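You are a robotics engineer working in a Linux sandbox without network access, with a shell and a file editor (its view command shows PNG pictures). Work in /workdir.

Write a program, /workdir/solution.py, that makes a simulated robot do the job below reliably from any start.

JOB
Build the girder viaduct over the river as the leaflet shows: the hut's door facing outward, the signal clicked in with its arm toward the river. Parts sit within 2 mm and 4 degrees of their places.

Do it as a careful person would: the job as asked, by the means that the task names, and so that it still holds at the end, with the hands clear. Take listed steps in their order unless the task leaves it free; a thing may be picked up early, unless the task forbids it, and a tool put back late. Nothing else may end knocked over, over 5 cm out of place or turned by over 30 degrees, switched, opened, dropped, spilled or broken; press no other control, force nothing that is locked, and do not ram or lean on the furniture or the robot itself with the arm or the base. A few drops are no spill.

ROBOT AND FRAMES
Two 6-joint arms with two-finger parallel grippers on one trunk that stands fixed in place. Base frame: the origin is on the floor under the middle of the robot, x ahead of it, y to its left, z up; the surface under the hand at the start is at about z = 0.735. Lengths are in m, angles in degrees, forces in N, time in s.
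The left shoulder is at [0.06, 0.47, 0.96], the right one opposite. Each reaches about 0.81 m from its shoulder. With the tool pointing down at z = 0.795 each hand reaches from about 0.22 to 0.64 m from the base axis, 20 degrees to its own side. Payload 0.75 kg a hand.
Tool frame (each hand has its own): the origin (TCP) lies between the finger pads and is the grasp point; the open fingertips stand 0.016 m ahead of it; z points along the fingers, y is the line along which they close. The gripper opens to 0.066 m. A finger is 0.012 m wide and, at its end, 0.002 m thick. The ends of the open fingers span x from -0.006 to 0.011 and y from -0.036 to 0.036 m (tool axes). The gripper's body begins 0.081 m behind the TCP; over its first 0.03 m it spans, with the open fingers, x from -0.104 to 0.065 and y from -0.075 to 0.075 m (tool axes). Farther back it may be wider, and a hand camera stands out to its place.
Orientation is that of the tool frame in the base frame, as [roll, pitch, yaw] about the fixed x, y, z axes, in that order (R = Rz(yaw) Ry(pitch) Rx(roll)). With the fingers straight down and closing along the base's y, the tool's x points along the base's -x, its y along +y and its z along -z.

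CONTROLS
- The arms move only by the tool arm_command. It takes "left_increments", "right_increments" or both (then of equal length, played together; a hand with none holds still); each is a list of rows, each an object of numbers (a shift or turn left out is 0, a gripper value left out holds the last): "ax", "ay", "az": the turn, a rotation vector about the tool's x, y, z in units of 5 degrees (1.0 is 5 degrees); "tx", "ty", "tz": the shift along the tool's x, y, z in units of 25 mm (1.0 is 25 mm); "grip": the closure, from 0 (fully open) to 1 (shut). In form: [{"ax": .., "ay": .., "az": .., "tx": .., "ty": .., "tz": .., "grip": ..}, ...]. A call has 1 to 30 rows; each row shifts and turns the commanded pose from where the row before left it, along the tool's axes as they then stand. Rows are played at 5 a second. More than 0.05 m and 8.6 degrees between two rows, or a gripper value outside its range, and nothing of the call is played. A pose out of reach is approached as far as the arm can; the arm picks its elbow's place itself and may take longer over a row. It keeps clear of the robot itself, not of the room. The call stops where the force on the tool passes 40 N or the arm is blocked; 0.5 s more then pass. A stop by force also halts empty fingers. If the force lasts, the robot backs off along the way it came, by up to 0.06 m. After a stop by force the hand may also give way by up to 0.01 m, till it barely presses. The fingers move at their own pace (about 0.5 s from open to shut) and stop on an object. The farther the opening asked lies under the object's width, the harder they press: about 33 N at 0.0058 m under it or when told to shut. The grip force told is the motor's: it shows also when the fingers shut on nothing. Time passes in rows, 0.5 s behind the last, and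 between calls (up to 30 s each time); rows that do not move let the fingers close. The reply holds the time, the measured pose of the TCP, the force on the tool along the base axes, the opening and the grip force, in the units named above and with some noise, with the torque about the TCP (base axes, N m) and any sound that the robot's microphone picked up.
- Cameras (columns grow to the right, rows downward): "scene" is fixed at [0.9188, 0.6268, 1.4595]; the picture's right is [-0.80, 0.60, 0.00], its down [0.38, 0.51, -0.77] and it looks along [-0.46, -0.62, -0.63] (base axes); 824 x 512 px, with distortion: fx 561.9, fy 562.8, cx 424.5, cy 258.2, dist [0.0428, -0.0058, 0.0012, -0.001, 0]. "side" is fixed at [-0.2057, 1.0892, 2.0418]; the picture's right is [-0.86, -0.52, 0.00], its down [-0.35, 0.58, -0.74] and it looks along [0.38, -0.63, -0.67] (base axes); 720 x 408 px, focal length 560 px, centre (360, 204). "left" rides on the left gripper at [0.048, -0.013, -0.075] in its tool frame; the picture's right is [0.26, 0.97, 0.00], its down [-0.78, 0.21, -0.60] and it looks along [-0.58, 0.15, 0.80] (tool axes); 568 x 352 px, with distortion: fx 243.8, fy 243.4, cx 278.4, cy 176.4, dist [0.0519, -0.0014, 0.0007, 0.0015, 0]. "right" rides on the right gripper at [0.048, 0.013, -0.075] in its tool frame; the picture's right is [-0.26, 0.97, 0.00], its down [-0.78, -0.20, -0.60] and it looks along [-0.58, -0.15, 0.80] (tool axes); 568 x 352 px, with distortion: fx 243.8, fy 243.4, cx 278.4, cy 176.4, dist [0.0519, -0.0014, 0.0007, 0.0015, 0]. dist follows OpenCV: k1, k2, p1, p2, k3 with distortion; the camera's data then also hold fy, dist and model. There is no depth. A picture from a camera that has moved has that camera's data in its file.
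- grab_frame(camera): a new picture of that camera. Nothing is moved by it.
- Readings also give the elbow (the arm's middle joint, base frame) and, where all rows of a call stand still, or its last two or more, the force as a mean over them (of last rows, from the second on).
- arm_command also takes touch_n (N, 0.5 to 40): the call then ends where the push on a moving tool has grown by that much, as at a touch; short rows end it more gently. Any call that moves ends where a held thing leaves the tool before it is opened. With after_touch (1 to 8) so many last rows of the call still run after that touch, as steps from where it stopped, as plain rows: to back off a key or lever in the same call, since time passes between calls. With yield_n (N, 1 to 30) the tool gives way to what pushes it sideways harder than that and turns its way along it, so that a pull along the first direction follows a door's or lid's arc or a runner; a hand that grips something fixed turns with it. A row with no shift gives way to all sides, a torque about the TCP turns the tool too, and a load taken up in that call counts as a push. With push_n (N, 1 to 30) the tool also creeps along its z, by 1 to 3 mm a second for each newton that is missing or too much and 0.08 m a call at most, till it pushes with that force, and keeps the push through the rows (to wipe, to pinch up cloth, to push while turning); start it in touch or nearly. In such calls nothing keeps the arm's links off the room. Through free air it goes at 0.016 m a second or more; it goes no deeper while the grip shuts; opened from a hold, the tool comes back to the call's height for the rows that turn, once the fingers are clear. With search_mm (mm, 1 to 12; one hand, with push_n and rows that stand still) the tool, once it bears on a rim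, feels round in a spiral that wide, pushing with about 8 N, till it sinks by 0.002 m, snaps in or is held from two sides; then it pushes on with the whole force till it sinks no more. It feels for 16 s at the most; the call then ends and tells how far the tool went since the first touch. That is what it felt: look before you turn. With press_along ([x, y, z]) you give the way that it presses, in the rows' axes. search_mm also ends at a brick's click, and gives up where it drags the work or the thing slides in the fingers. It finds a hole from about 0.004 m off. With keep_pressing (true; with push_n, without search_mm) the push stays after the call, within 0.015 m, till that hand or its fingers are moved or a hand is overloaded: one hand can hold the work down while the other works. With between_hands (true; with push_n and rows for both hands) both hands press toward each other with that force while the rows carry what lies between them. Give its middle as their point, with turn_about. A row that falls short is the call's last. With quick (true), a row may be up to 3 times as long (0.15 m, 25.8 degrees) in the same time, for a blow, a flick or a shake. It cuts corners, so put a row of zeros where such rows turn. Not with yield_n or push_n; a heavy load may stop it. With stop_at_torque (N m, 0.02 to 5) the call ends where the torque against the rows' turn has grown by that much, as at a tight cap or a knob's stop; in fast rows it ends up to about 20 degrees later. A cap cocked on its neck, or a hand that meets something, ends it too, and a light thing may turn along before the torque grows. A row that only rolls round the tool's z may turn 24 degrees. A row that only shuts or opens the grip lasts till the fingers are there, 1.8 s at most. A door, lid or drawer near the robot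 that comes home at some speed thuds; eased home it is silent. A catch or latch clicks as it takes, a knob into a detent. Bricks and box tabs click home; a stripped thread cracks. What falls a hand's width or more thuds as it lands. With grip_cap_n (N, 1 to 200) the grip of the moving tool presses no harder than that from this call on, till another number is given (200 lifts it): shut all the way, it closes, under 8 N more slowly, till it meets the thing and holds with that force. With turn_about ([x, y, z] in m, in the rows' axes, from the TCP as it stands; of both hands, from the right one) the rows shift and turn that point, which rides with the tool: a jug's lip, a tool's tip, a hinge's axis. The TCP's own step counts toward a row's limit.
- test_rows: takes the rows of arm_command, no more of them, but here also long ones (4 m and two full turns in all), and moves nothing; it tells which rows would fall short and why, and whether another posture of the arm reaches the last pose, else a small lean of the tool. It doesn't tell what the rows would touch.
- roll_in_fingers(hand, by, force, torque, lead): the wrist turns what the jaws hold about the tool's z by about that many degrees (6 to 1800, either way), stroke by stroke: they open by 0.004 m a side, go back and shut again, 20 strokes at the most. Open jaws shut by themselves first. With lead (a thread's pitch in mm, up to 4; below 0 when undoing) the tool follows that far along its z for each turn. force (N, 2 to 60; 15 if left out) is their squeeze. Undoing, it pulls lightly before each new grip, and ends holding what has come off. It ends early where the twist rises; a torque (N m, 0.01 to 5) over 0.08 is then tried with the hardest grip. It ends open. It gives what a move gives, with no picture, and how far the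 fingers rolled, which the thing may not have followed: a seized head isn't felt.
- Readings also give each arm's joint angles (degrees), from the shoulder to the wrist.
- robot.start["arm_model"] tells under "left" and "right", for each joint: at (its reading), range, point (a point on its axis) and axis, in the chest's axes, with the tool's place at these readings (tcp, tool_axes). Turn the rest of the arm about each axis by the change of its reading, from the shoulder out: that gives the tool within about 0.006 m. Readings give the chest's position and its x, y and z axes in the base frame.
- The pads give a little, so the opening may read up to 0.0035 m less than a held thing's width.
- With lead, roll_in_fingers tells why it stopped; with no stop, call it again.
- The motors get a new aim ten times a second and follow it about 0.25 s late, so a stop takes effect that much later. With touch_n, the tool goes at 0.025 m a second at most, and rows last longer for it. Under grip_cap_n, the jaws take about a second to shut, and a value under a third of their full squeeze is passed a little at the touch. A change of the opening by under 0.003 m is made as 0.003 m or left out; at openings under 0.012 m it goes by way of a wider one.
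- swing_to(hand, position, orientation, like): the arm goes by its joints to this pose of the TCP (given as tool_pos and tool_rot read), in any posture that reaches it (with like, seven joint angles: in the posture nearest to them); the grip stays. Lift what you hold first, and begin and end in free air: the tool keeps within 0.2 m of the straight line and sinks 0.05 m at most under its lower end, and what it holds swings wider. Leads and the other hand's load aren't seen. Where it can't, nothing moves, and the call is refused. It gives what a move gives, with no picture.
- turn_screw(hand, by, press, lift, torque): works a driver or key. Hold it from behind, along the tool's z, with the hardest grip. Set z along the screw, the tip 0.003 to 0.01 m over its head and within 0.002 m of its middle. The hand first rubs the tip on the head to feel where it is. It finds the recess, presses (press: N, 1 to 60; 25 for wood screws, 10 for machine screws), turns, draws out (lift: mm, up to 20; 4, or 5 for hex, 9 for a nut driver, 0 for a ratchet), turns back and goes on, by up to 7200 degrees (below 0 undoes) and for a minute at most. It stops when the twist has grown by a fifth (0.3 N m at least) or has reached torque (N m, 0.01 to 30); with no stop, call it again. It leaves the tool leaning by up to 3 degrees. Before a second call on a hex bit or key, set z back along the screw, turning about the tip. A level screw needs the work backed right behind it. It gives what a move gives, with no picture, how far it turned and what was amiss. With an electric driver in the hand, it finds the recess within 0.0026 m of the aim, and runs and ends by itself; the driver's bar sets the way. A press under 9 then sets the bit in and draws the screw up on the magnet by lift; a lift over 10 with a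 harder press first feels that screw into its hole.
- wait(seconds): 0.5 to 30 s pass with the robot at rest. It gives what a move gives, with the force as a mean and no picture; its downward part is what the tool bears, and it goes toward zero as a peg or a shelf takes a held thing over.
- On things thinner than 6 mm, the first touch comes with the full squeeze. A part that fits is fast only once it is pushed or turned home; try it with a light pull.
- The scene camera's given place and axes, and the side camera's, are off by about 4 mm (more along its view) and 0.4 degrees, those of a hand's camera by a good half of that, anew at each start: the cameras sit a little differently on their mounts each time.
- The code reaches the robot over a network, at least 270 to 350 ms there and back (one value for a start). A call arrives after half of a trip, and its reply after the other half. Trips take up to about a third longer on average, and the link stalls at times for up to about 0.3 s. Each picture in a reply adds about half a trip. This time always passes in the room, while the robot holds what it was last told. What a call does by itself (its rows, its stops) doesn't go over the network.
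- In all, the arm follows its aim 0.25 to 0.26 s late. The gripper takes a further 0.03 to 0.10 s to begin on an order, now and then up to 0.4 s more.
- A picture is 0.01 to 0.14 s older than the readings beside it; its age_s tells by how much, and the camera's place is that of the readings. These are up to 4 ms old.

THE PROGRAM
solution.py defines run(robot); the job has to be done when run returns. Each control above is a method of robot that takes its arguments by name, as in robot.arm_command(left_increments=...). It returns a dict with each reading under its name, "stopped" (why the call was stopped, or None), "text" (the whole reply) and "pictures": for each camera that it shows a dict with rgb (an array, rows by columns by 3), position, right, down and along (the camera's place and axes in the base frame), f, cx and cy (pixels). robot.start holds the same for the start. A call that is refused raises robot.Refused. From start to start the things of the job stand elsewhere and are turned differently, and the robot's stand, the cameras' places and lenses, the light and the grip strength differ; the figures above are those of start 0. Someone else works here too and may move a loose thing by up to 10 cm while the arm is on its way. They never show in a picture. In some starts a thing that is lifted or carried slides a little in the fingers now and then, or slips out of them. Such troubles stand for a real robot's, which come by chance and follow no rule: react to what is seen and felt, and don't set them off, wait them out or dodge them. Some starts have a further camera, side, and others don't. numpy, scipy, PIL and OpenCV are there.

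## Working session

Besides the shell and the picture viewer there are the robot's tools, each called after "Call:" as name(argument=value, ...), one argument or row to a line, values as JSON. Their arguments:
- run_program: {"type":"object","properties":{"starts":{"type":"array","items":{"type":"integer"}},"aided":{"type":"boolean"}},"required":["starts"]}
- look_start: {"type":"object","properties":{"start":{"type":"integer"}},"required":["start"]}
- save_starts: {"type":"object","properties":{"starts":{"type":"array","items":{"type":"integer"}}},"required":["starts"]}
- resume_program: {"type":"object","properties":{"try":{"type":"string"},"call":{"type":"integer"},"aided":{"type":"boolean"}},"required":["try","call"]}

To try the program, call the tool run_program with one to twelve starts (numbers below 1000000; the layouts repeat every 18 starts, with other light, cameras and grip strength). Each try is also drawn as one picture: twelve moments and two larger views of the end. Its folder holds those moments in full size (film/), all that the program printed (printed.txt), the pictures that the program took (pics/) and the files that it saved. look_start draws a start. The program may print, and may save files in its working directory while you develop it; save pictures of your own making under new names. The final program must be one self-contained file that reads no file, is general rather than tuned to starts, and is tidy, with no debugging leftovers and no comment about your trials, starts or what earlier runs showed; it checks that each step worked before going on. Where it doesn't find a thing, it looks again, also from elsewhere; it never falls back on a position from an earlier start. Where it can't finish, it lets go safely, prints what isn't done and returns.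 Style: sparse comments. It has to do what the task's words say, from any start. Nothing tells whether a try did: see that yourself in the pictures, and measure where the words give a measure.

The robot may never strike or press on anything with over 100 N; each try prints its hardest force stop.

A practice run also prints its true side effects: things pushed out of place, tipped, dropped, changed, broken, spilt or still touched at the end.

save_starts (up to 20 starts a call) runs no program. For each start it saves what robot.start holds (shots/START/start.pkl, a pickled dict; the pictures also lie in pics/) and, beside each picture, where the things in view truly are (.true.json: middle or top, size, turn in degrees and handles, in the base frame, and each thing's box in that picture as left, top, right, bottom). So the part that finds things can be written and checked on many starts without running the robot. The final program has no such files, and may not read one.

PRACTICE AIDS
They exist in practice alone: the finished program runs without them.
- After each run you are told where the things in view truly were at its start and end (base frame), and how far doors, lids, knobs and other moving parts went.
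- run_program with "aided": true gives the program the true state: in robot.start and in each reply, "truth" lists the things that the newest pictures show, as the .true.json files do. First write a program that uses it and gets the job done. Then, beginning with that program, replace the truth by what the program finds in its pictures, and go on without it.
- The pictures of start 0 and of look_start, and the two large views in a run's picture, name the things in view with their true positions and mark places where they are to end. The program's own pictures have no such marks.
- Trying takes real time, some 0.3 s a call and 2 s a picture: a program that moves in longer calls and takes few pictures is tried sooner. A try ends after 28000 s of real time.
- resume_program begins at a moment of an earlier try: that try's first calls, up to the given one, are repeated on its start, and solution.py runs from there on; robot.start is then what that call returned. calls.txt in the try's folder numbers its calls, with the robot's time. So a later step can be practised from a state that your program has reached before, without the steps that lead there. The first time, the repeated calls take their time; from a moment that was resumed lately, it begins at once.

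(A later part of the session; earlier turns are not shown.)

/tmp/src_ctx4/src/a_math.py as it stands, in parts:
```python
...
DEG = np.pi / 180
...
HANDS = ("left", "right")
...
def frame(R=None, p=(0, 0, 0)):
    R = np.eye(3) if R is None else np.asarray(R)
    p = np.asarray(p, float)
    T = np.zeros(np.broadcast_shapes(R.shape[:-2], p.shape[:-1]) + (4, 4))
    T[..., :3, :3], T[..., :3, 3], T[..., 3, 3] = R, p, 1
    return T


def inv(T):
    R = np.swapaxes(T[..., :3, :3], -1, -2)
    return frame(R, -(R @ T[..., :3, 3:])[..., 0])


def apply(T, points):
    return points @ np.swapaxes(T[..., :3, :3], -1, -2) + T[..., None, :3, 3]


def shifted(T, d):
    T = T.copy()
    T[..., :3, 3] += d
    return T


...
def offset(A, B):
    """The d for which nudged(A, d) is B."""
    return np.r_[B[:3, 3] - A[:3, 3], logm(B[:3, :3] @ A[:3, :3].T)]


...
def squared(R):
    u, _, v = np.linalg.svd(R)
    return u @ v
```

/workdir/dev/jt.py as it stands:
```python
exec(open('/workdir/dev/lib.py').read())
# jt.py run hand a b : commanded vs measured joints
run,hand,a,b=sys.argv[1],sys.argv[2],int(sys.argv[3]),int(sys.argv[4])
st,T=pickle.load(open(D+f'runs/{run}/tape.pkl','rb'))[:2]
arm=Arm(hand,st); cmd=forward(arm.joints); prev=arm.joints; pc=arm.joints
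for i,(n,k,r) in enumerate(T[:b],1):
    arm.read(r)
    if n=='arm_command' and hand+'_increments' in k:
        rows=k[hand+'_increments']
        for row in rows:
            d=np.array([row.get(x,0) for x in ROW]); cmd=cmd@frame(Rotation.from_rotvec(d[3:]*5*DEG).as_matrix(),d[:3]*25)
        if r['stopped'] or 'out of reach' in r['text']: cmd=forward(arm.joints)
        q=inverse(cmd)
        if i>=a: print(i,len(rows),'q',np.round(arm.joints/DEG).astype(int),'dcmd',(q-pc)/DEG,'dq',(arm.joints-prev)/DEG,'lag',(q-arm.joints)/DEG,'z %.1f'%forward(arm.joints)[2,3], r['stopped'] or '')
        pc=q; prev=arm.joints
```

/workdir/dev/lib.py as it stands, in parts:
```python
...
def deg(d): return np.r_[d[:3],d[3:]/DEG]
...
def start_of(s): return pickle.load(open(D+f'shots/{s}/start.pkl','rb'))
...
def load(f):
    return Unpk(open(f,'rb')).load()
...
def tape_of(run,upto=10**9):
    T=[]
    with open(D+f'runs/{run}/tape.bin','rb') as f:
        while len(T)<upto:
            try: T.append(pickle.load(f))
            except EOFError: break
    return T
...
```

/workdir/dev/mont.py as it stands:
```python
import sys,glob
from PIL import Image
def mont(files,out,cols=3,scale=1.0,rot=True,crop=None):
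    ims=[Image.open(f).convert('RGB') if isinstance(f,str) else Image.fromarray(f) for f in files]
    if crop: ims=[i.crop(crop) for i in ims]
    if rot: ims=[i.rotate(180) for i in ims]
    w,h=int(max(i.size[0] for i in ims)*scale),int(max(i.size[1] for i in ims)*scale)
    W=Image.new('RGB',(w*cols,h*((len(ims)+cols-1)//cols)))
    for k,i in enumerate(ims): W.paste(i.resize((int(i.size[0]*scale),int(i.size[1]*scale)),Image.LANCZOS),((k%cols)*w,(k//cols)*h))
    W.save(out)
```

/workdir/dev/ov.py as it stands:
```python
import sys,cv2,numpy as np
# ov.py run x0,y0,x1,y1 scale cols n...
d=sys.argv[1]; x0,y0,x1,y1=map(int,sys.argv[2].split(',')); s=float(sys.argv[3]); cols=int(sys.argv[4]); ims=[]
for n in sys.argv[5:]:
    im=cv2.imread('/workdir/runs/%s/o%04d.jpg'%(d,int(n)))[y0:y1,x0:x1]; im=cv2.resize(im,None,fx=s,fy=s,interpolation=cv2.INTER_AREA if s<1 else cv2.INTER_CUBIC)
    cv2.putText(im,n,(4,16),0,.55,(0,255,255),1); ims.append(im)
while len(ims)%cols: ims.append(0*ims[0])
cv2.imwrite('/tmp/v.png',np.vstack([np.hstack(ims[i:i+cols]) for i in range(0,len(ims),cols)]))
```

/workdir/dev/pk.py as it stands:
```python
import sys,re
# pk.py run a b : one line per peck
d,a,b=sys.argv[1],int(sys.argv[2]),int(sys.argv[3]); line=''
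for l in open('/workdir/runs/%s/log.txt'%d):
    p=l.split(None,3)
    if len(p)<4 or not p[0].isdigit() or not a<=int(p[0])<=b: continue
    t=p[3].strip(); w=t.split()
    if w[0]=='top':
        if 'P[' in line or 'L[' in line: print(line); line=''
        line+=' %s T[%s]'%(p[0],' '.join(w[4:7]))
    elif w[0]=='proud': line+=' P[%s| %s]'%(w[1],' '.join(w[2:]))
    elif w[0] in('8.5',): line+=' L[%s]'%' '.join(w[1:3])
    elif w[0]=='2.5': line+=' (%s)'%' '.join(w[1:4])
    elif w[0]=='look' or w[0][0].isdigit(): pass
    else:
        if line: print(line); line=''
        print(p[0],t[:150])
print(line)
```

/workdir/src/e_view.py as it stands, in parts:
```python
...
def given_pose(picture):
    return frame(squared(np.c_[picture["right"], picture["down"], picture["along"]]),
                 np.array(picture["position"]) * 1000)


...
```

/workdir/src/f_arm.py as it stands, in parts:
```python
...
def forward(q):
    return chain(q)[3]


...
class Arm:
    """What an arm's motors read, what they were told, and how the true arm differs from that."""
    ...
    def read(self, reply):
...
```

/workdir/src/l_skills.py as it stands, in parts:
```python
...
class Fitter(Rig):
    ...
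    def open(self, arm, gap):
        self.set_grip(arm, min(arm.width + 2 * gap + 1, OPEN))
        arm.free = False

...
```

View /tmp/v.png

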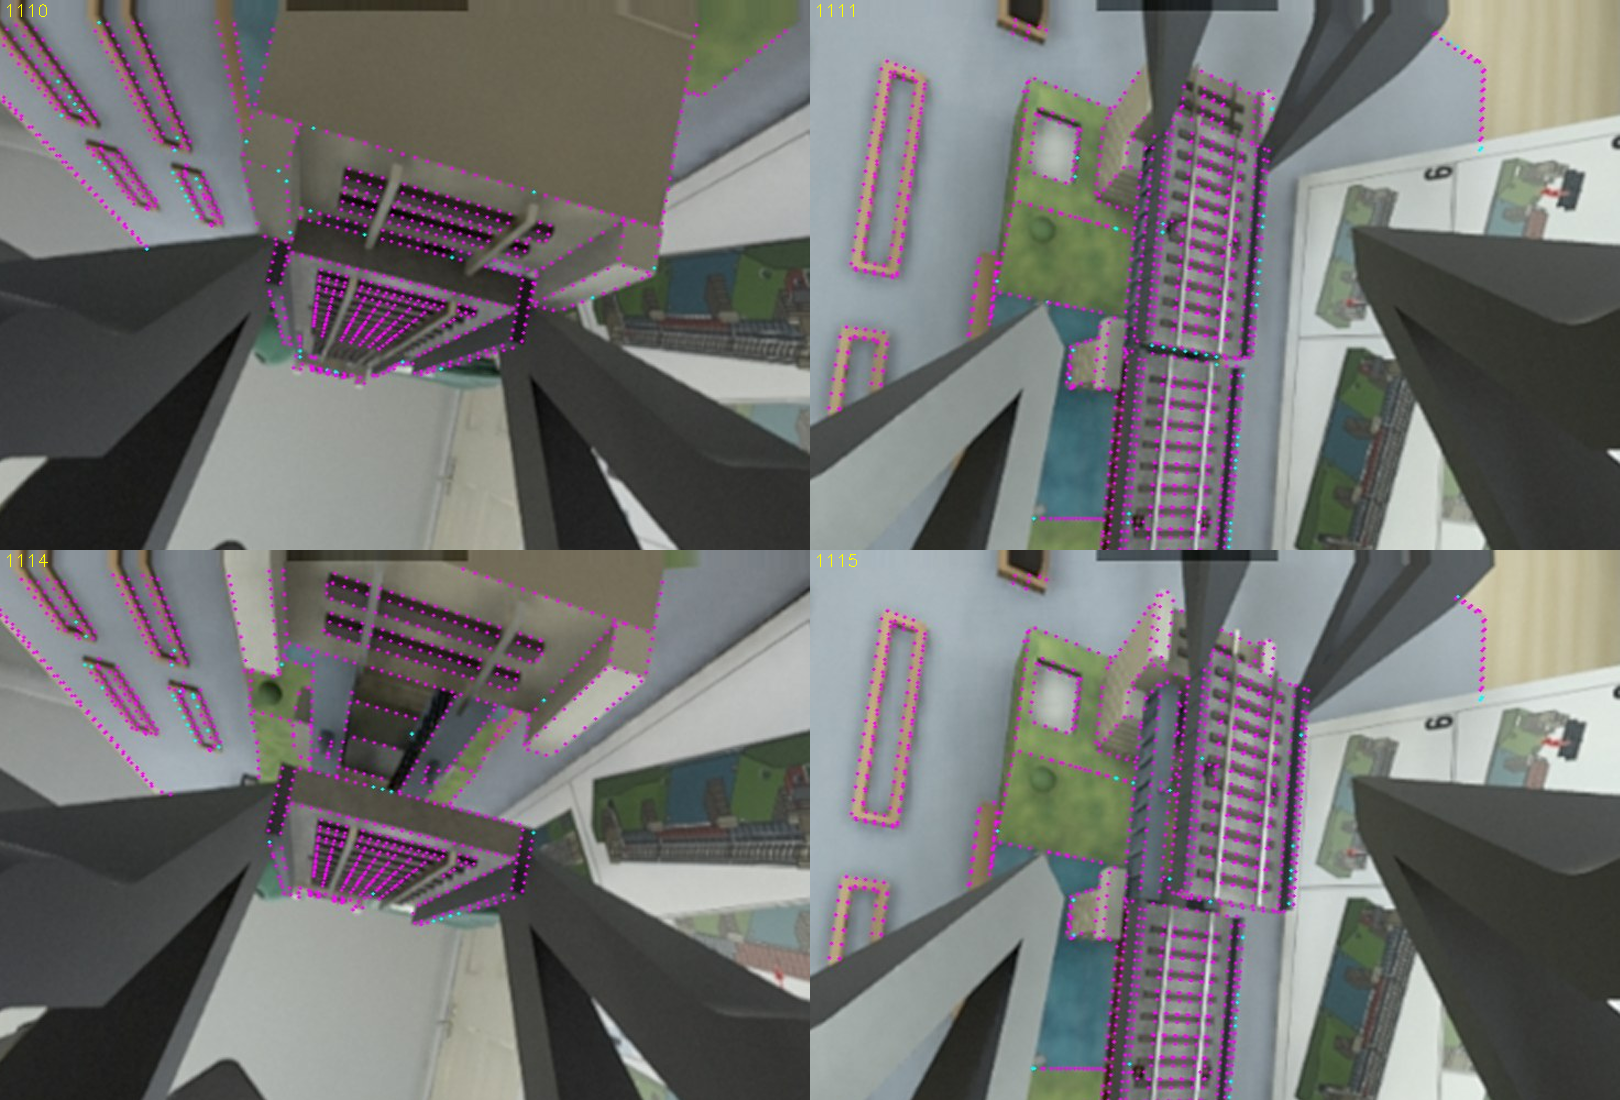

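```bash
cd /workdir; python dev/pk.py 022_start7 735 1155 | cut -c1-170 | head -70
```

```text
 P[3.75| 0.0 -0.1 3.4 -0.7 -1.0 -0.5] P[0.8| 0.0 0.2 0.4 -0.7 -1.4 -0.5]
737 IN hut after 1
740 misfit -0.0 0.0 0.1 0.1 -0.0 -0.5
740 dumped s14
740 PLAN [14] signal  l w4 c[0, 0, 60] > r w14 c[0, 0, 17] > lean 0 tilt 40 lee 17 gap 7 cost 11.5
747 shut 3.1 4.5 [0.5 0.1 0.2]
749 PLAN [14] signal  l w3 c[0, 0, 60] > r w14 c[0, 0, 17] > lean 0 tilt 40 lee 17 gap 7 cost 11.2
760 shut 13.0 14.0 [-0.   0.2 -0.1]
765 PLAN [14] signal  r w13 c[0, 1, 17] > lean 0 tilt 40 lee 16 gap 7 cost 0.7
 770 T[-0.1 -0.1 -0.2] L[0.0 -0.1] (0.9 0.0 6.0)
 776 T[-0.4 -0.3 0.0] L[0.0 -0.6] (1.2 -0.2 5.9)
 782 T[-0.4 0.1 -0.4] L[-0.3 -1.0] (0.5 -1.2 5.9)
 792 T[0.1 -0.2 0.3] L[-0.4 0.6] (0.7 0.0 5.8)
 799 T[0.2 -0.3 0.3] L[-0.6 -0.4] (0.2 -0.4 5.7)
 806 T[0.1 -0.2 0.3] L[-0.4 -0.6] (0.4 -0.1 5.7)
 813 T[0.1 -0.3 0.2] L[-0.8 -1.1] (0.1 -0.8 5.8)
 820 T[0.2 -0.1 0.4] L[-0.5 -0.1] (-0.4 0.9 5.0)
 827 T[0.0 -0.3 0.5] L[-0.7 -0.8] (0.7 0.1 6.1)
 834 T[0.0 0.1 0.2] L[-0.4 -0.8] (0.3 -0.5 5.8)
 841 T[0.1 -0.2 0.2] L[-0.1 -0.8] (0.2 -0.8 6.1)
 848 T[0.1 -0.2 0.5] L[0.1 -0.2] (1.2 0.5 5.7)
 855 T[-0.0 -0.4 0.1] L[-0.1 -0.8] (0.3 -0.4 5.2)
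 862 T[0.3 -0.3 0.2] L[0.1 0.4] (-0.0 -0.1 6.0)
 869 T[0.2 -0.2 0.4] L[-0.3 -2.0] (0.7 -1.2 5.9)
 876 T[-0.2 -0.1 0.3] L[0.3 1.1] (0.3 0.6 5.2)
 883 T[0.1 -0.2 0.4] L[0.1 -0.4] (0.9 -0.2 6.0)
 890 T[0.3 -0.1 0.2] 894 T[0.2 -0.4 0.4] 898 T[0.3 -0.2 0.1] L[-0.6 -0.5] (0.0 -0.5 5.9)
 905 T[-0.1 -0.2 0.4] L[-0.4 -0.8] (0.6 -0.7 5.8)
 912 T[0.1 -0.2 0.3] L[0.2 -0.6] (0.7 -0.5 6.0)
917 TROUBLE the signal does not go in
917 PLAN [14] signal  r w13 c[1, 1, 17] > lean 0 tilt 41 lee 17 gap 7 cost 7.7
 922 T[0.4 -0.1 -0.2] L[-0.6 -0.7] (0.7 0.3 5.8)
 928 T[0.3 0.3 0.2] L[0.5 -0.4] (3.1 1.5 9.6)
 934 T[0.5 -0.3 0.1] L[-1.1 -1.1] (0.4 0.2 6.6)
 944 T[0.0 0.7 -0.4] L[0.4 -0.8] (1.2 -0.6 5.9)
 951 T[0.3 -0.4 0.5] L[1.0 1.4] (0.3 0.7 5.6)
 958 T[0.4 0.0 0.3] L[-0.6 -0.4] (1.9 0.9 5.8)
 965 T[0.4 -0.4 0.3] L[1.0 0.7] (1.5 0.8 5.8)
 972 T[0.2 -0.2 0.5] L[1.6 0.4] (1.8 -0.7 6.0)
 979 T[0.5 -0.1 0.4] L[0.3 0.1] (0.3 0.1 5.8)
 986 T[0.3 -0.3 0.6] L[-0.7 -0.6] (-0.1 0.1 5.2)
 993 T[0.6 -0.2 0.4] L[0.1 -0.5] (0.9 -0.5 5.6)
 1000 T[0.7 -0.4 0.2] 1004 T[0.6 -0.2 0.7] L[0.5 -0.2] (0.6 -0.3 5.3)
 1011 T[0.3 -0.3 0.2] L[0.3 -0.2] (1.1 0.3 5.6)
 1018 T[0.5 0.0 0.3] L[-0.1 -0.7] (0.6 -0.7 5.8)
 1025 T[0.8 -0.2 0.4] L[-0.1 -0.9] (0.9 -0.5 5.7)
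 1032 T[0.6 -0.1 0.5] L[-0.8 0.1] (0.3 0.1 5.7)
 1039 T[0.3 0.0 0.5] L[-0.7 0.5] (0.2 -0.3 5.5)
 1046 T[0.4 -0.0 0.4] L[-0.0 -0.6] (0.7 -0.5 5.7)
 1053 T[0.6 -0.2 0.5] L[0.1 -0.5] (0.7 -0.9 5.8)
 1060 T[0.2 -0.3 0.5] L[-1.1 -0.7] (0.3 -0.7 5.8)
 1067 T[0.5 0.0 0.5] L[0.1 -0.2] (0.8 -0.3 5.6)
1072 TROUBLE the signal does not go in
1072 PLAN [14] signal  r w13 c[1, 1, 20] > lean 0 tilt 43 lee 18 gap 7 cost 14.8
 1077 T[0.2 -0.2 0.6] L[-0.2 -1.0] (0.5 -0.6 5.8)
 1083 T[0.0 -0.5 1.3] L[0.0 -0.9] (0.4 -0.5 6.1)
 1089 T[0.0 -0.4 0.8] L[-0.5 -0.4] (0.1 -0.3 5.8)
 1099 T[0.6 -0.3 0.2] L[-0.7 -0.4] (-0.2 0.8 5.1)
 1106 T[0.4 -0.3 0.2] L[-0.7 -0.5] (0.0 0.5 5.7)
 1113 T[0.4 -0.2 0.4] L[-0.3 0.3] (0.0 0.6 5.5)
 1120 T[0.3 -0.2 0.2] L[-2.5 -2.0] (0.1 0.1 5.7)
 1127 T[0.4 -0.2 0.2] L[-1.2 -1.6] (0.3 -0.6 6.0)
 1134 T[0.1 0.0 0.3] L[-0.3 -0.7] (0.8 0.1 6.2)
 1141 T[0.3 -0.4 0.2] L[-0.8 -1.0] (-1.2 0.4 2.5) P[2.43| -0.3 -0.6 2.4 0.4 0.1 0.5]
1148 press 8 [ 0.1  0.2 -0.1 -0.1 -0.2  0.8] [-0.   0.9  0.8  1.2 -0.4  0. ] -0.5 1.0 -1.3 0.6 0.1 -0.4 [2.4 1.6 8.2]
1149 press 12 [-0.   0.1  0.1 -0.2 -0.5  0.8] [-0.   1.3  1.2  1.8 -0.5  0. ] -0.5 0.8 -1.4 0.7 0.2 -0.2 [ 1.5  1.1 12.1]
1150 press 16 [-0.2  0.   0.1  0.1 -0.8  1. ] [-0.   1.7  1.6  2.4 -0.7  0. ] -0.4 0.6 -1.4 1.1 0.5 -0.5 [ 6.   7.2 16.7]
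1151 press 20 [-0.2 -0.   0.1  0.2 -0.8  1.1] [-0.   2.1  2.   3.  -0.9  0. ] -0.7 0.4 -1.4 1.3 0.6 -0.7 [ 8.1  5.6 18.6]
1152 HEARD snap
1152 press 24 [-0.2 -0.   0.1  0.8 -1.1  0.3] [-0.   2.6  2.4  3.6 -1.1  0. ] -1.5 0.5 -2.6 1.1 1.0 -0.4 [10.7  7.3 20.2]
```

```bash
cd /workdir; awk '($1>=1133 && $1<=1148)' runs/022_start7/log.txt | cut -c1-5,16-170; python dev/ov.py 022_start7 300,60,800,460 1.1 3 1140 1141 1134 1147 1148 1155 2>&1 | tail -1; ls runs/022_start7 | grep -E 'o11[3-6]' | tr '\n' ' '
```

```text
1133  look right 0.76 signal 0.72 moved -0.0 -0.0 0.0 0.1 -0.1 -0.1 
1134  look left 0.77 signal 0.72 moved 0.0 0.0 -0.1 -0.0 0.1 0.0 
1134     top 0.3 3.4 18.8 0.1 0.0 0.3
1135         14.5 0.0 2.5 15.4 0.4 0.2 0.2
1136         11.5 -0.2 0.3 11.7 0.4 0.2 0.3
1137         8.5 -0.3 -0.7 9.0 0.5 0.2 0.3
1138         2.5 0.8 0.1 6.2 0.5 -0.3 0.7
1140  look right 0.75 signal 0.73 moved 0.1 -0.1 0.0 0.1 0.0 0.1 
1141  look left 0.78 signal 0.69 moved -0.1 0.0 -0.0 -0.0 -0.1 -0.1 
1141     top 1.2 4.3 20.7 0.3 -0.4 0.2
1142         14.5 -0.9 0.9 13.8 0.5 -0.2 0.2
1143         11.5 -0.4 0.1 11.3 0.5 -0.2 0.2
1144         8.5 -0.8 -1.0 8.3 0.3 -0.1 0.2
1145         2.5 -1.2 0.4 2.5 0.5 -0.1 0.6
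1146  look right 0.68 signal 0.73 moved -0.1 -0.1 0.1 -0.0 -0.1 0.2 
1147  look left 0.77 signal 0.72 moved -0.1 0.0 -0.0 -0.1 -0.1 -0.0 
1147     proud 2.43 -0.3 -0.6 2.4 0.4 0.1 0.5
1148     press 8 [ 0.1  0.2 -0.1 -0.1 -0.2  0.8] [-0.   0.9  0.8  1.2 -0.4  0. ] -0.5 1.0 -1.3 0.6 0.1 -0.4 [2.4 1.6 8.2]
TypeError: 'NoneType' object is not subscriptable
o1133.jpg o1134.jpg o1140.jpg o1141.jpg o1146.jpg o1147.jpg o1158.jpg o1163.jpg o1166.jpg 
```

```bash
cd /workdir; python dev/ov.py 022_start7 300,40,800,440 1.1 3 1140 1146 1158 1141 1147 1163; python dev/jt.py 022_start7 right 1132 1148 | cut -c1-190
```

```text
1132 11 q [ 51  30 109 -73  34 -63] dcmd [ 0.37 -2.2  -0.15  3.55  0.67 -3.99] dq [ 0.39 -1.41 -0.94  4.19  0.77 -4.15] lag [ 0.1  -0.08  1.   -2.19 -0.14  1.85] z -140.8 
1135 2 q [ 50  30 109 -74  33 -62] dcmd [-0.36  0.29  0.56 -1.44 -0.43  1.4 ] dq [-0.29  0.28  0.28 -1.03 -0.39  1.09] lag [ 0.02 -0.07  1.27 -2.6  -0.17  2.15] z -143.7 
1136 2 q [ 50  30 110 -76  33 -61] dcmd [-0.16  0.35  0.47 -1.32 -0.28  1.43] dq [-0.2   0.29  0.5  -1.33 -0.39  1.31] lag [ 0.06 -0.01  1.24 -2.6  -0.06  2.27] z -147.4 
1137 1 q [ 50  31 110 -76  33 -60] dcmd [-0.03  0.41  0.11 -0.82 -0.12  0.94] dq [-0.11  0.27  0.23 -0.85 -0.21  0.97] lag [ 0.14  0.14  1.12 -2.57  0.03  2.24] z -150.0 
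1138 2 q [ 50  31 110 -79  33 -58] dcmd [-0.01  1.01 -0.11 -1.39 -0.16  1.64] dq [ 0.04  0.56  0.14 -2.26 -0.09  2.04] lag [ 0.09  0.58  0.87 -1.7  -0.05  1.85] z -152.9 
1139 12 q [ 51  30 109 -74  34 -63] dcmd [ 0.69 -1.91 -1.29  5.12  1.19 -5.38] dq [ 0.75 -1.31 -1.48  4.98  1.42 -4.81] lag [ 0.03 -0.02  1.06 -1.55 -0.28  1.27] z -139.1 
1142 3 q [ 51  30 110 -76  33 -60] dcmd [-0.33  0.34  1.   -2.15 -0.52  2.27] dq [-0.28  0.35  1.13 -2.28 -0.56  2.49] lag [-0.01 -0.03  0.93 -1.41 -0.23  1.05] z -145.4 
1143 1 q [ 51  31 110 -77  33 -59] dcmd [-0.11  0.31  0.04 -0.59 -0.14  0.6 ] dq [-0.13  0.31  0.07 -0.64 -0.17  0.64] lag [ 0.01 -0.03  0.89 -1.36 -0.2   1.01] z -147.8 
1144 1 q [ 51  31 110 -77  33 -59] dcmd [-0.03  0.39  0.05 -0.68 -0.11  0.79] dq [-0.05  0.34  0.1  -0.41 -0.08  0.48] lag [ 0.03  0.02  0.83 -1.64 -0.23  1.32] z -150.8 
1145 2 q [ 51  32 110 -79  33 -57] dcmd [-0.01  0.95 -0.23 -1.1  -0.14  1.31] dq [ 0.04  0.82  0.02 -1.55 -0.44  1.64] lag [-0.01  0.15  0.59 -1.19  0.07  0.99] z -156.5 
1148 3 q [ 50  32 110 -79  32 -57] dcmd [ 0.1   0.4   0.85  0.28 -0.6   0.61] dq [-0.15  0.17  0.03 -0.27 -0.31  0.75] lag [ 0.23  0.38  1.41 -0.64 -0.21  0.84] z -158.1 
```

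View /tmp/v.png

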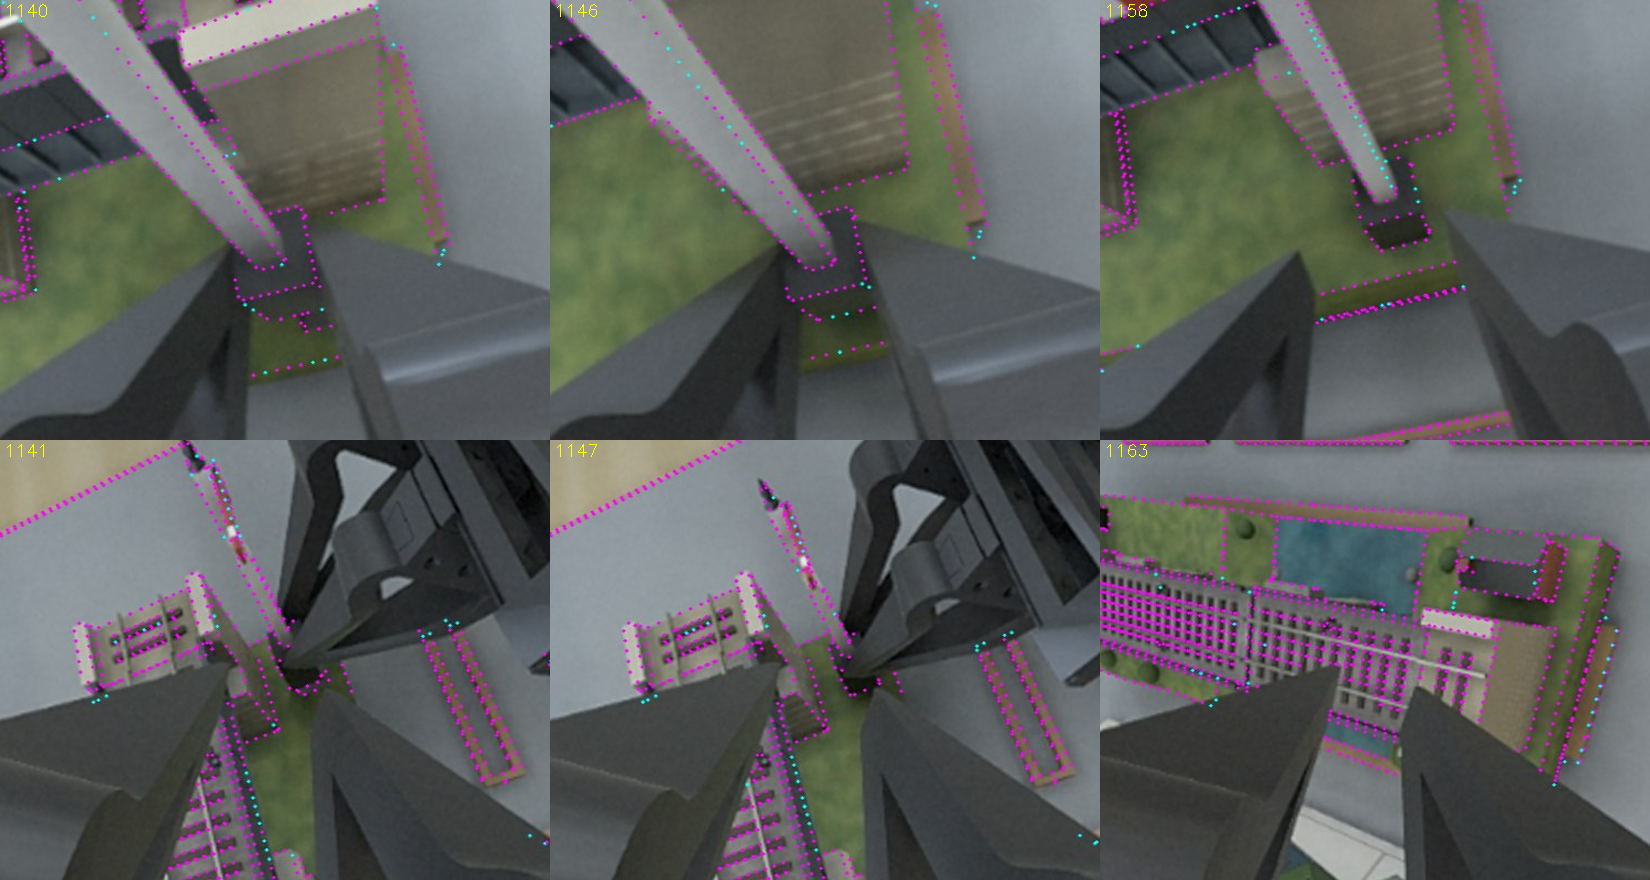

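```bash
cd /workdir; cat > /tmp/z.py <<'P'
exec(open('/workdir/dev/lib.py').read())
T=tape_of('022_start7',1150); st=pickle.load(open(D+'runs/022_start7/tape.pkl','rb'))[0]
arm=Arm('right',st); arm.slot=1; prev=None
for i in range(1131,1149):
    n,k,r,_=T[i-1]; arm.read(r); P=apply(forward(arm.joints),np.array([[3.4+11,0,15+13.]]))[0]
    if prev is not None: print(i,n,k.get('camera',''),(arm.joints-prev[0])/DEG,P-prev[1],r.get('clock'),r.get('right_contact_force'))
    prev=arm.joints,P
P
python /tmp/z.py
```

```text
1132 arm_command  [ 0.39 -1.41 -0.94  4.19  0.77 -4.15] [-0.46  4.4  12.15] 2227.3 [-1.4, -0.8, 3.2]
1133 grab_frame right [-0.1   0.01 -0.01 -0.27  0.12  0.03] [ 1.06 -0.88  0.47] None None
1134 grab_frame left [0. 0. 0. 0. 0. 0.] [0. 0. 0.] None None
1135 arm_command  [-0.19  0.27  0.29 -0.76 -0.51  1.07] [-0.16 -1.03 -3.36] 2230.5 [0.7, 1.8, 3.8]
1136 arm_command  [-0.2   0.29  0.5  -1.33 -0.39  1.31] [-0.2  -2.15 -3.7 ] 2231.8 [1.2, 1.0, 3.6]
1137 arm_command  [-0.11  0.27  0.23 -0.85 -0.21  0.97] [ 0.  -1.1 -2.6] 2232.8 [0.6, 1.9, 2.8]
1138 arm_command  [ 0.04  0.56  0.14 -2.26 -0.09  2.04] [ 1.02  0.79 -2.59] 2234.0 [-1.6, 0.8, 6.9]
1139 arm_command  [ 0.75 -1.31 -1.48  4.98  1.42 -4.81] [-0.53  6.35 13.75] 2237.3 [0.7, 1.4, 2.9]
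1140 grab_frame right [-0.1  -0.08  0.14 -0.34  0.07  0.14] [ 0.65 -1.19  0.57] None None
1141 grab_frame left [0. 0. 0. 0. 0. 0.] [0. 0. 0.] None None
1142 arm_command  [-0.18  0.43  0.99 -1.95 -0.63  2.35] [-1.95 -3.51 -6.87] 2240.8 [0.5, 1.6, 3.2]
1143 arm_command  [-0.13  0.31  0.07 -0.64 -0.17  0.64] [ 0.5 -0.8 -2.4] 2241.9 [0.8, 1.6, 3.0]
1144 arm_command  [-0.05  0.34  0.1  -0.41 -0.08  0.48] [-0.32 -1.04 -3.06] 2242.9 [-1.2, -0.1, 3.6]
1145 arm_command  [ 0.04  0.82  0.02 -1.55 -0.44  1.64] [-0.29  1.4  -5.69] 2244.2 [-2.2, -3.2, 3.5]
1146 grab_frame right [-0.2  -0.01  0.1  -0.2  -0.12 -0.09] [ 0.79 -1.31 -0.31] None None
1147 grab_frame left [0. 0. 0. 0. 0. 0.] [0. 0. 0.] None None
1148 arm_command  [ 0.06  0.18 -0.06 -0.08 -0.2   0.84] [-0.52  0.94 -1.38] 2247.5 [2.4, 1.6, 8.2]
```

```bash
cd /workdir; cat > dev/disc.py <<'P'
exec(open('/workdir/dev/lib.py').read())
for run in sys.argv[1:]:
    st=pickle.load(open(D+f'runs/{run}/tape.pkl','rb'))[0]; arms={h:Arm(h,st) for h in HANDS}; out={h:[] for h in HANDS}; idle={h:[] for h in HANDS}
    for a in arms.values(): a.slot=1
    last=None; since={h:0 for h in HANDS}
    with open(D+f'runs/{run}/tape.bin','rb') as f:
        while True:
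            try: n,k,r,_=pickle.load(f)
            except EOFError: break
            for h,a in arms.items():
                before=forward(a.joints); a.read(r)
                if n=='grab_frame' and k['camera']==h:
                    d=offset(np.eye(4),inv(before)@forward(a.joints))
                    if since[h]==0: out[h].append(d)
                    elif since[h]>8 and lastmove!=h and fresh[h]: idle[h].append(d)
            if n=='arm_command':
                lastmove=[h for h in HANDS if h+'_increments' in k][0]; fresh={h:True for h in HANDS}
            else: fresh={**fresh,k['camera']:False}
            for h in HANDS: since[h]=0 if n=='arm_command' and lastmove==h else since[h]+1
    for h in HANDS:
        s=lambda X: (len(X),deg(np.median(X,0)),deg(1.5*np.median(np.abs(X-np.median(X,0)),0))) if len(X) else ''
        print(run,h,'after move',*s(np.array(out[h])),'\n        idle',*s(np.array(idle[h])))
P
python dev/disc.py 022_start7 022_start9 022_start5
```

```text
022_start7 left after move 100 [-0.12 -0.31  0.05 -0.05  0.13  0.08] [0.22 0.17 0.22 0.1  0.11 0.04] 
        idle 56 [ 0.08 -0.26  0.07 -0.03  0.14  0.1 ] [0.16 0.21 0.16 0.06 0.04 0.02]
022_start7 right after move 128 [ 0.71  0.83  0.19 -0.1   0.15 -0.07] [0.5  0.25 0.36 0.06 0.08 0.05] 
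        idle 12 [ 0.17  0.06 -0.12  0.08  0.04 -0.11] [0.23 0.2  0.08 0.03 0.06 0.02]
022_start9 left after move 131 [-0.17 -0.11  0.22 -0.03 -0.01  0.01] [0.3  0.28 0.23 0.04 0.04 0.04] 
        idle 69 [-0.08 -0.01  0.21 -0.02  0.    0.02] [0.21 0.19 0.1  0.02 0.03 0.01]
022_start9 right after move 141 [ 0.58  0.04  0.23 -0.03 -0.06 -0.02] [0.25 0.39 0.22 0.04 0.04 0.04] 
        idle 22 [-0.06  0.03  0.33  0.01 -0.09 -0.04] [0.18 0.18 0.14 0.03 0.04 0.03]
022_start5 left after move 99 [-0.12  0.17  0.23  0.07  0.   -0.03] [0.34 0.22 0.19 0.04 0.05 0.03] 
        idle 7 [-0.22  0.17  0.44  0.08 -0.   -0.01] [0.05 0.49 0.08 0.03 0.05 0.01]
022_start5 right after move 54 [-0.3  -0.31  0.18  0.06 -0.01 -0.03] [0.38 0.33 0.3  0.05 0.06 0.03] 
        idle 7 [-0.02  0.39  0.1   0.02 -0.06 -0.03] [0.21 0.08 0.03 0.02 0.02 0.02]
```

```bash
cd /workdir; cat > /tmp/z.py <<'P'
exec(open('/workdir/dev/lib.py').read())
np.set_printoptions(precision=3)
for h in HANDS:
    M=np.array([Arm(h,start_of(s)).mount for s in range(18)])
    d=np.array([deg(offset(M[0],m)) for m in M]); print(h,M[:,:3,3].mean(0),d.std(0)); print(M[:,:3,:3].mean(0))
p=start_of(0)['pictures']['left']; print({k:v for k,v in p.items() if k!='rgb'})
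print({k:v for k,v in start_of(0).items() if k.startswith('left')})
P
python /tmp/z.py
```

```text
left [ 47.688 -12.616 -75.434] [0.22  0.236 0.12  0.046 0.045 0.056]
[[ 0.256 -0.776 -0.577]
 [ 0.967  0.206  0.153]
 [ 0.    -0.597  0.803]]
right [ 47.641  12.664 -75.294] [0.342 0.338 0.19  0.056 0.042 0.069]
[[-0.256 -0.776 -0.577]
 [ 0.967 -0.205 -0.153]
 [ 0.    -0.597  0.803]]
{'position': array([0.301, 0.038, 1.037]), 'right': array([-0.251,  0.968,  0.016]), 'down': array([0.783, 0.193, 0.592]), 'along': array([ 0.57 ,  0.161, -0.806]), 'f': 243.8, 'cx': 278.4, 'cy': 176.4, 'fy': 243.4, 'dist': array([ 0.052, -0.001,  0.001,  0.002,  0.   ]), 'model': 'radial', 'age_s': 0.038}
{'left_tool_pos': [0.3481, 0.0513, 0.9615], 'left_tool_rot': [179.2, -0.6, 179.7], 'left_contact_force': [-0.5, 0.2, -0.7], 'left_torque': [0.03, -0.01, 0.01], 'left_width': 0.066, 'left_grip_force': 0.0, 'left_joint angles': [55.5, 32.7, 0.0, 61.0, 0.1, 87.3, 55.1], 'left_elbow': [0.1798, 0.295, 1.18]}
```

```bash
cd /workdir; python dev/pk.py 022_start9 285 590 | cut -c1-170 | head -50; python dev/jt.py 022_start9 right 330 346 | cut -c1-190
```

```text
 L[-0.4 -0.9]
 290 T[0.2 -0.4 -0.0] 295 T[0.2 -0.5 -0.1] L[0.7 0.1] (1.6 0.6 5.8)
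 302 T[-0.2 -0.3 -0.2] L[0.3 0.2] (-0.5 0.4 2.1) P[2.38| 0.2 -0.5 2.1 -0.2 -0.5 -0.2]
308 IN abutment after 8
318 misfit 0.2 -0.2 0.5 0.2 -0.1 0.0
318 dumped s4
318 PLAN [4] long girder  r w8 c[-12, 0, 11] > lean 4 tilt 40 lee 5 gap 7 cost 5.7
326 shut 7.0 8 [-0.6  0.   0.7]
328 PLAN [4] long girder  r w7 c[-12, 1, 10] > lean 4 tilt 40 lee 5 gap 7 cost 4.9
 331 T[0.1 0.2 0.1] L[-0.9 -1.4] (-0.2 -0.7 7.7)
 337 T[-0.5 0.3 -0.0] L[-0.2 -0.4] (1.0 0.7 7.3)
 343 T[0.0 0.3 0.1] L[-1.2 -1.2] (1.0 -0.0 13.2)
 353 T[0.4 -0.5 -0.1] L[-0.7 0.3]
 359 T[0.1 -0.2 0.0] L[-0.1 -0.7]
 365 T[0.5 -0.0 -0.2] L[-0.6 0.7]
 371 T[0.2 -0.5 0.1] L[0.6 -0.4]
 377 T[0.6 -0.0 -0.0] L[-1.1 0.5] (1.1 -1.0 9.6)
 384 T[0.3 -0.1 0.1] L[0.6 -1.5]
 390 T[0.3 -0.4 0.1] L[1.1 0.9]
 396 T[0.4 -0.5 0.0] L[-2.2 -1.6] (3.2 -1.4 16.1)
 403 T[0.1 -0.6 -0.1] L[-1.1 -1.6] (0.2 -0.7 7.4)
 410 T[0.1 -0.2 -0.0] L[-0.4 -1.9] (1.6 -0.8 13.0)
 417 T[0.6 0.1 0.0] L[1.6 0.6]
 423 T[0.1 -0.2 -0.1] L[-0.3 -0.5]
 429 T[0.4 -0.2 0.2] L[-1.8 -0.5] (1.4 -2.4 11.5)
 436 T[0.5 -0.2 0.0] L[-1.1 -0.4]
 442 T[0.1 -0.5 -0.0] L[-1.4 -1.8] (0.3 -1.0 10.6)
 449 T[0.4 -0.6 -0.0] L[-0.0 -0.0]
 455 T[0.1 -0.6 -0.0] L[2.0 1.1]
 461 T[0.2 0.2 -0.2] L[-0.4 -0.1]
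 467 T[0.5 -0.3 -0.2] L[1.0 1.1]
471 TROUBLE the long girder does not go in
471 PLAN [4] long girder  r w7 c[-11, 1, 9] > lean 8 tilt 39 lee 8 gap 7 cost 11.9
 476 T[0.2 -0.3 0.1] L[-0.4 -1.1] (-0.4 -1.0 5.1)
 482 T[0.3 -0.9 0.1] L[-0.6 -1.9] (1.4 -1.1 6.0)
 488 T[-0.2 -0.6 0.0] L[0.0 -1.3] (0.4 -1.0 5.0) P[5.05| 0.6 -1.6 4.9 -0.1 -0.7 -0.0]
 499 T[0.4 -1.1 0.1] 500 T[-0.4 0.4 0.1] L[-0.4 -0.0] (0.7 -0.7 5.0) P[5.0| 1.0 -1.2 4.3 -0.6 -0.3 -0.0]
 509 T[-3.2 0.6 -0.3] 510 T[-0.3 0.0 0.1] L[-1.0 -0.5] (-0.3 0.0 5.9)
 517 T[-0.3 0.1 -0.1] L[-0.3 -0.4] (0.8 0.4 7.5)
 524 T[-0.2 -0.2 -0.1] L[-0.8 -1.4] (-0.9 0.4 6.5)
 531 T[-0.2 0.3 0.3] L[-0.8 -1.1] (0.3 0.0 5.9)
 538 T[-0.1 -0.1 -0.2] L[1.0 0.0]
 544 T[-0.0 -0.1 0.1] L[-0.6 -0.4] (0.1 0.1 5.7)
 551 T[-0.1 0.1 0.0] L[-0.7 -1.1] (-1.0 0.4 6.9)
 558 T[0.1 -0.1 0.0] L[-0.0 0.2]
 564 T[-0.1 -0.2 0.0] L[-0.6 -0.2] (-0.3 -0.4 3.3) P[1.41| -0.0 -1.4 1.3 0.0 -1.0 -0.1]
570 IN long girder after 13
575 misfit 1.0 0.7 -0.1 2.1 -0.1 -0.4
575 dumped s5
575 PLAN [5] long girder  l w8 c[12, 0, 11] > lean 8 tilt 21 lee 7 gap 7 cost 5.9
331 9 q [ 34  64  31  32  62 -68] dcmd [ 0.53  2.09 -1.58 -0.52 -0.13  1.32] dq [ 0.52  2.66 -2.79 -0.91  0.68  1.36] lag [-0.31 -1.    2.12  0.91 -1.27 -0.84] z -109.3 
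332 1 q [ 34  64  32  32  61 -69] dcmd [-0.22 -0.3   1.    0.3  -0.47 -0.65] dq [-0.18  0.05  0.92  0.29 -0.56 -0.67] lag [-0.35 -1.35  2.19  0.92 -1.17 -0.82] z -114.9 
333 1 q [ 34  64  33  33  61 -69] dcmd [-0.11  0.01 -0.12  0.    0.15 -0.04] dq [-0.17 -0.03  0.27  0.14 -0.07 -0.23] lag [-0.29 -1.31  1.8   0.79 -0.95 -0.63] z -116.0 
334 1 q [ 34  64  33  33  61 -69] dcmd [ 0.    0.27 -0.26 -0.   -0.    0.  ] dq [-0.04 -0.06  0.48  0.04 -0.26 -0.18] lag [-0.26 -0.98  1.05  0.75 -0.69 -0.45] z -118.1 
335 2 q [ 34  64  32  33  61 -69] dcmd [ 0.    0.83 -0.64  0.06 -0.16 -0.11] dq [-0.01  0.35 -0.64  0.02  0.17  0.05] lag [-0.25 -0.51  1.05  0.79 -1.02 -0.62] z -118.2 
336 10 q [ 34  64  32  32  61 -68] dcmd [ 0.33 -0.81  0.03 -0.36  0.47  0.8 ] dq [ 0.39 -0.84 -0.04 -0.32  0.11  0.74] lag [-0.31 -0.48  1.13  0.75 -0.66 -0.55] z -108.7 
338 1 q [ 34  64  33  33  61 -69] dcmd [-0.18 -0.27  0.9   0.26 -0.43 -0.57] dq [-0.22  0.19  0.38  0.23 -0.11 -0.49] lag [-0.27 -0.94  1.65  0.78 -0.98 -0.64] z -113.0 
339 1 q [ 34  64  33  33  61 -69] dcmd [-0.05  0.1  -0.1   0.02  0.02 -0.05] dq [-0.02 -0.    0.04  0.02 -0.02 -0.05] lag [-0.3  -0.83  1.51  0.78 -0.93 -0.64] z -113.2 
340 1 q [ 34  64  33  33  61 -69] dcmd [-0.08  0.28  0.08  0.14 -0.26 -0.31] dq [-0.09  0.17  0.04  0.06 -0.19 -0.12] lag [-0.29 -0.72  1.55  0.87 -1.01 -0.83] z -115.2 
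341 3 q [ 34  64  33  33  60 -70] dcmd [ 0.01  0.43  0.56  0.32 -0.83 -0.63] dq [ 0.01  0.15  0.39  0.38 -0.9  -0.72] lag [-0.29 -0.44  1.72  0.81 -0.93 -0.75] z -117.9 
342 10 q [ 34  64  33  33  61 -69] dcmd [ 0.18 -1.4   0.46  0.33  0.27  0.37] dq [ 0.11 -0.48 -0.6   0.03  0.97  0.69] lag [-0.22 -1.36  2.78  1.1  -1.63 -1.07] z -109.3 
344 1 q [ 34  64  34  33  60 -70] dcmd [-0.1  -0.63  1.54  0.35 -0.69 -0.7 ] dq [-0.08  0.12  1.17  0.42 -0.66 -0.58] lag [-0.24 -2.11  3.14  1.03 -1.67 -1.18] z -117.0 
345 2 q [ 34  64  34  34  60 -70] dcmd [-0.14 -0.1  -0.43 -0.13  0.51  0.21] dq [-0.06 -0.08  0.53  0.35 -0.29  0.21] lag [-0.32 -2.13  2.19  0.55 -0.87 -1.18] z -118.7 
346 1 q [ 34  64  34  34  60 -70] dcmd [-0.18  0.23 -0.82 -0.13  0.59  0.21] dq [-0.22 -0.03 -0.3  -0.07  0.54 -0.14] lag [-0.29 -1.86  1.67  0.49 -0.83 -0.83] z -117.0 
```

```bash
cd /workdir; cat > /tmp/z.py <<'P'
exec(open('/workdir/dev/lib.py').read())
np.set_printoptions(precision=4)
M={h:[] for h in HANDS}; G={}
for run in sorted(os.listdir(D+'runs')):
    if not run.startswith('022'): continue
    st=pickle.load(open(D+f'runs/{run}/tape.pkl','rb'))[0]; arms={h:Arm(h,st) for h in HANDS}
    since={h:0 for h in HANDS}; own={h:[] for h in HANDS}; goals=[]; i=0
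    ins={int(l.split()[0]):' '.join(l.split()[4:-2]) for l in open(D+f'runs/{run}/log.txt') if ' IN ' in l}
    with open(D+f'runs/{run}/tape.bin','rb') as f:
        while True:
            try: n,k,r,_=pickle.load(f)
            except EOFError: break
            i+=1
            if n=='arm_command':
                lastmove=[h for h in HANDS if h+'_increments' in k][0]; fresh={h:True for h in HANDS}
                for a in arms.values(): a.read(r)
            else:
                h=k['camera']
                if h in HANDS and since[h]>8 and fresh[h]:
                    own[h].append(inv(shifted(forward(arms[h].joints),arms[h].shoulder))@given_pose(r['pictures'][h])); fresh[h]=False
            if i in ins: goals.append((ins[i],lastmove,arms[lastmove].joints))
            for h in HANDS: since[h]=0 if n=='arm_command' and lastmove==h else since[h]+1
    G[int(run.split('start')[1])]=goals
    for h in HANDS:
        M[h]+=own[h]
        if len(own[h])>15: print(run,h,len(own[h]),np.median(own[h],0)[:3,3])
for h in HANDS: print(h,len(M[h]),np.median(M[h],0)[:3])
pickle.dump(G,open(D+'dev/goals.pkl','wb'))
P
python /tmp/z.py; cat src/a_math.py; cat dev/build.py
```

```text
022_start11 right 97 [ 47.1884  13.0745 -74.9394]
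022_start12 left 21 [ 47.3494 -12.5246 -75.1459]
022_start12 right 16 [ 47.5555  12.8365 -75.3113]
022_start2 left 21 [ 47.7508 -12.5603 -75.5248]
022_start4 right 17 [ 47.1873  12.3289 -75.0166]
022_start6 right 49 [ 47.5454  12.6931 -75.2221]
022_start7 left 56 [ 47.7776 -12.6038 -75.4076]
022_start9 left 69 [ 47.7386 -12.5421 -75.4625]
022_start9 right 22 [ 47.2653  12.3293 -75.1925]
left 205 [[  0.2554  -0.776   -0.5766  47.7364]
 [  0.9668   0.2052   0.1521 -12.5684]
 [  0.0002  -0.5963   0.8028 -75.389 ]]
right 249 [[ -0.2558  -0.7759  -0.5768  47.4092]
 [  0.9667  -0.2053  -0.1526  12.9321]
 [ -0.0001  -0.5966   0.8026 -75.1016]]
"""Builds the girder viaduct. Lengths are in mm and angles in radians, unless a name says otherwise."""
import itertools

import cv2
import numpy as np
from scipy.optimize import linprog
from scipy.spatial import ConvexHull
from scipy.spatial.transform import Rotation

DEG = np.pi / 180
UP = np.array([0.0, 0.0, 1.0])
HANDS = ("left", "right")


# ---------------------------------------------------------------- rigid motions

def unit(v):
    return v / (np.linalg.norm(v, axis=-1, keepdims=True) + 1e-12)


def rot(axis, angle):
    """Rotation matrices about the x (0), y (1) or z (2) axis."""
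    angle = np.asarray(angle, float)
    R = np.zeros(angle.shape + (3, 3))
    i, j = (axis + 1) % 3, (axis + 2) % 3
    R[..., axis, axis] = 1
    R[..., i, i] = R[..., j, j] = np.cos(angle)
    R[..., j, i] = np.sin(angle)
    R[..., i, j] = -R[..., j, i]
    return R


def expm(w):
    return Rotation.from_rotvec(w).as_matrix()


def logm(R):
    return Rotation.from_matrix(R).as_rotvec()


def frame(R=None, p=(0, 0, 0)):
    R = np.eye(3) if R is None else np.asarray(R)
    p = np.asarray(p, float)
    T = np.zeros(np.broadcast_shapes(R.shape[:-2], p.shape[:-1]) + (4, 4))
    T[..., :3, :3], T[..., :3, 3], T[..., 3, 3] = R, p, 1
    return T


def inv(T):
    R = np.swapaxes(T[..., :3, :3], -1, -2)
    return frame(R, -(R @ T[..., :3, 3:])[..., 0])


def apply(T, points):
    return points @ np.swapaxes(T[..., :3, :3], -1, -2) + T[..., None, :3, 3]


def shifted(T, d):
    T = T.copy()
    T[..., :3, 3] += d
    return T


def nudged(T, d):
    """T shifted by d[:3] and turned about its own origin by d[3:], both in the outer frame."""
    return frame(expm(d[3:]) @ T[:3, :3], T[:3, 3] + d[:3])


def offset(A, B):
    """The d for which nudged(A, d) is B."""
    return np.r_[B[:3, 3] - A[:3, 3], logm(B[:3, :3] @ A[:3, :3].T)]


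def carry(r):
    """Turns a nudge at one point into the same motion at a point r further on."""
    A = np.eye(6)
    A[:3, 3:] = np.cross(np.eye(3), r).T
    return A


def twice(R):
    return np.kron(np.eye(2), R)


def spread(mm, deg):
    return np.diag(np.r_[np.broadcast_to(mm, 3), np.broadcast_to(deg, 3) * DEG] ** 2)


def squared(R):
    u, _, v = np.linalg.svd(R)
    return u @ v
import glob,sys,re
final='final' in sys.argv
src=''.join(open(f).read() for f in sorted(glob.glob('/workdir/src/*.py')))
if final:
    src=''.join(l for l in src.splitlines(True) if not l.rstrip().endswith('#dev'))
else:
    src+=open('/workdir/dev/hooks.py').read()
    for a in sys.argv[1:]: src+='\n'+open(a).read()
    src+='\nrun=wrapped(run)\n'
open('/workdir/solution.py','w').write(src); compile(src,'solution.py','exec'); print(len(src.splitlines()),'lines')
```

```bash
cd /workdir; cat > /tmp/z.py <<'P'
exec(open('/workdir/dev/lib.py').read())
np.set_printoptions(precision=2)
run='022_start11'; st=pickle.load(open(D+f'runs/{run}/tape.pkl','rb'))[0]; a=Arm('right',st); i=0; print(a.mount[:3,3])
N=frame(squared(np.array([[-.2556,-.776,-.5767],[.9668,-.2052,-.1524],[0,-.5965,.8027]])),(47.68,12.62,-75.38))
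with open(D+f'runs/{run}/tape.bin','rb') as f:
    while i<760:
        n,k,r,_=pickle.load(f); i+=1
        if i<680: continue
        if n=='arm_command': a.read(r); last=r
        elif k['camera']=='right':
            P=given_pose(r['pictures']['right']); print(i,last['right_tool_pos'],last['right_tool_rot'],np.array(r['pictures']['right']['position']).round(6).tolist(),deg(offset(N,inv(shifted(forward(a.joints),a.shoulder))@P)))
P
python /tmp/z.py
```

```text
[ 48.01  13.14 -75.55]Traceback (most recent call last):
  File "/tmp/z.py", line 11, in <module>
    P=given_pose(r['pictures']['right']); print(i,last['right_tool_pos'],last['right_tool_rot'],np.array(r['pictures']['right']['position']).round(6).tolist(),deg(offset(N,inv(shifted(forward(a.joints),a.shoulder))@P)))
                                                  ^^^^
NameError: name 'last' is not defined. Did you mean: 'list'?
```

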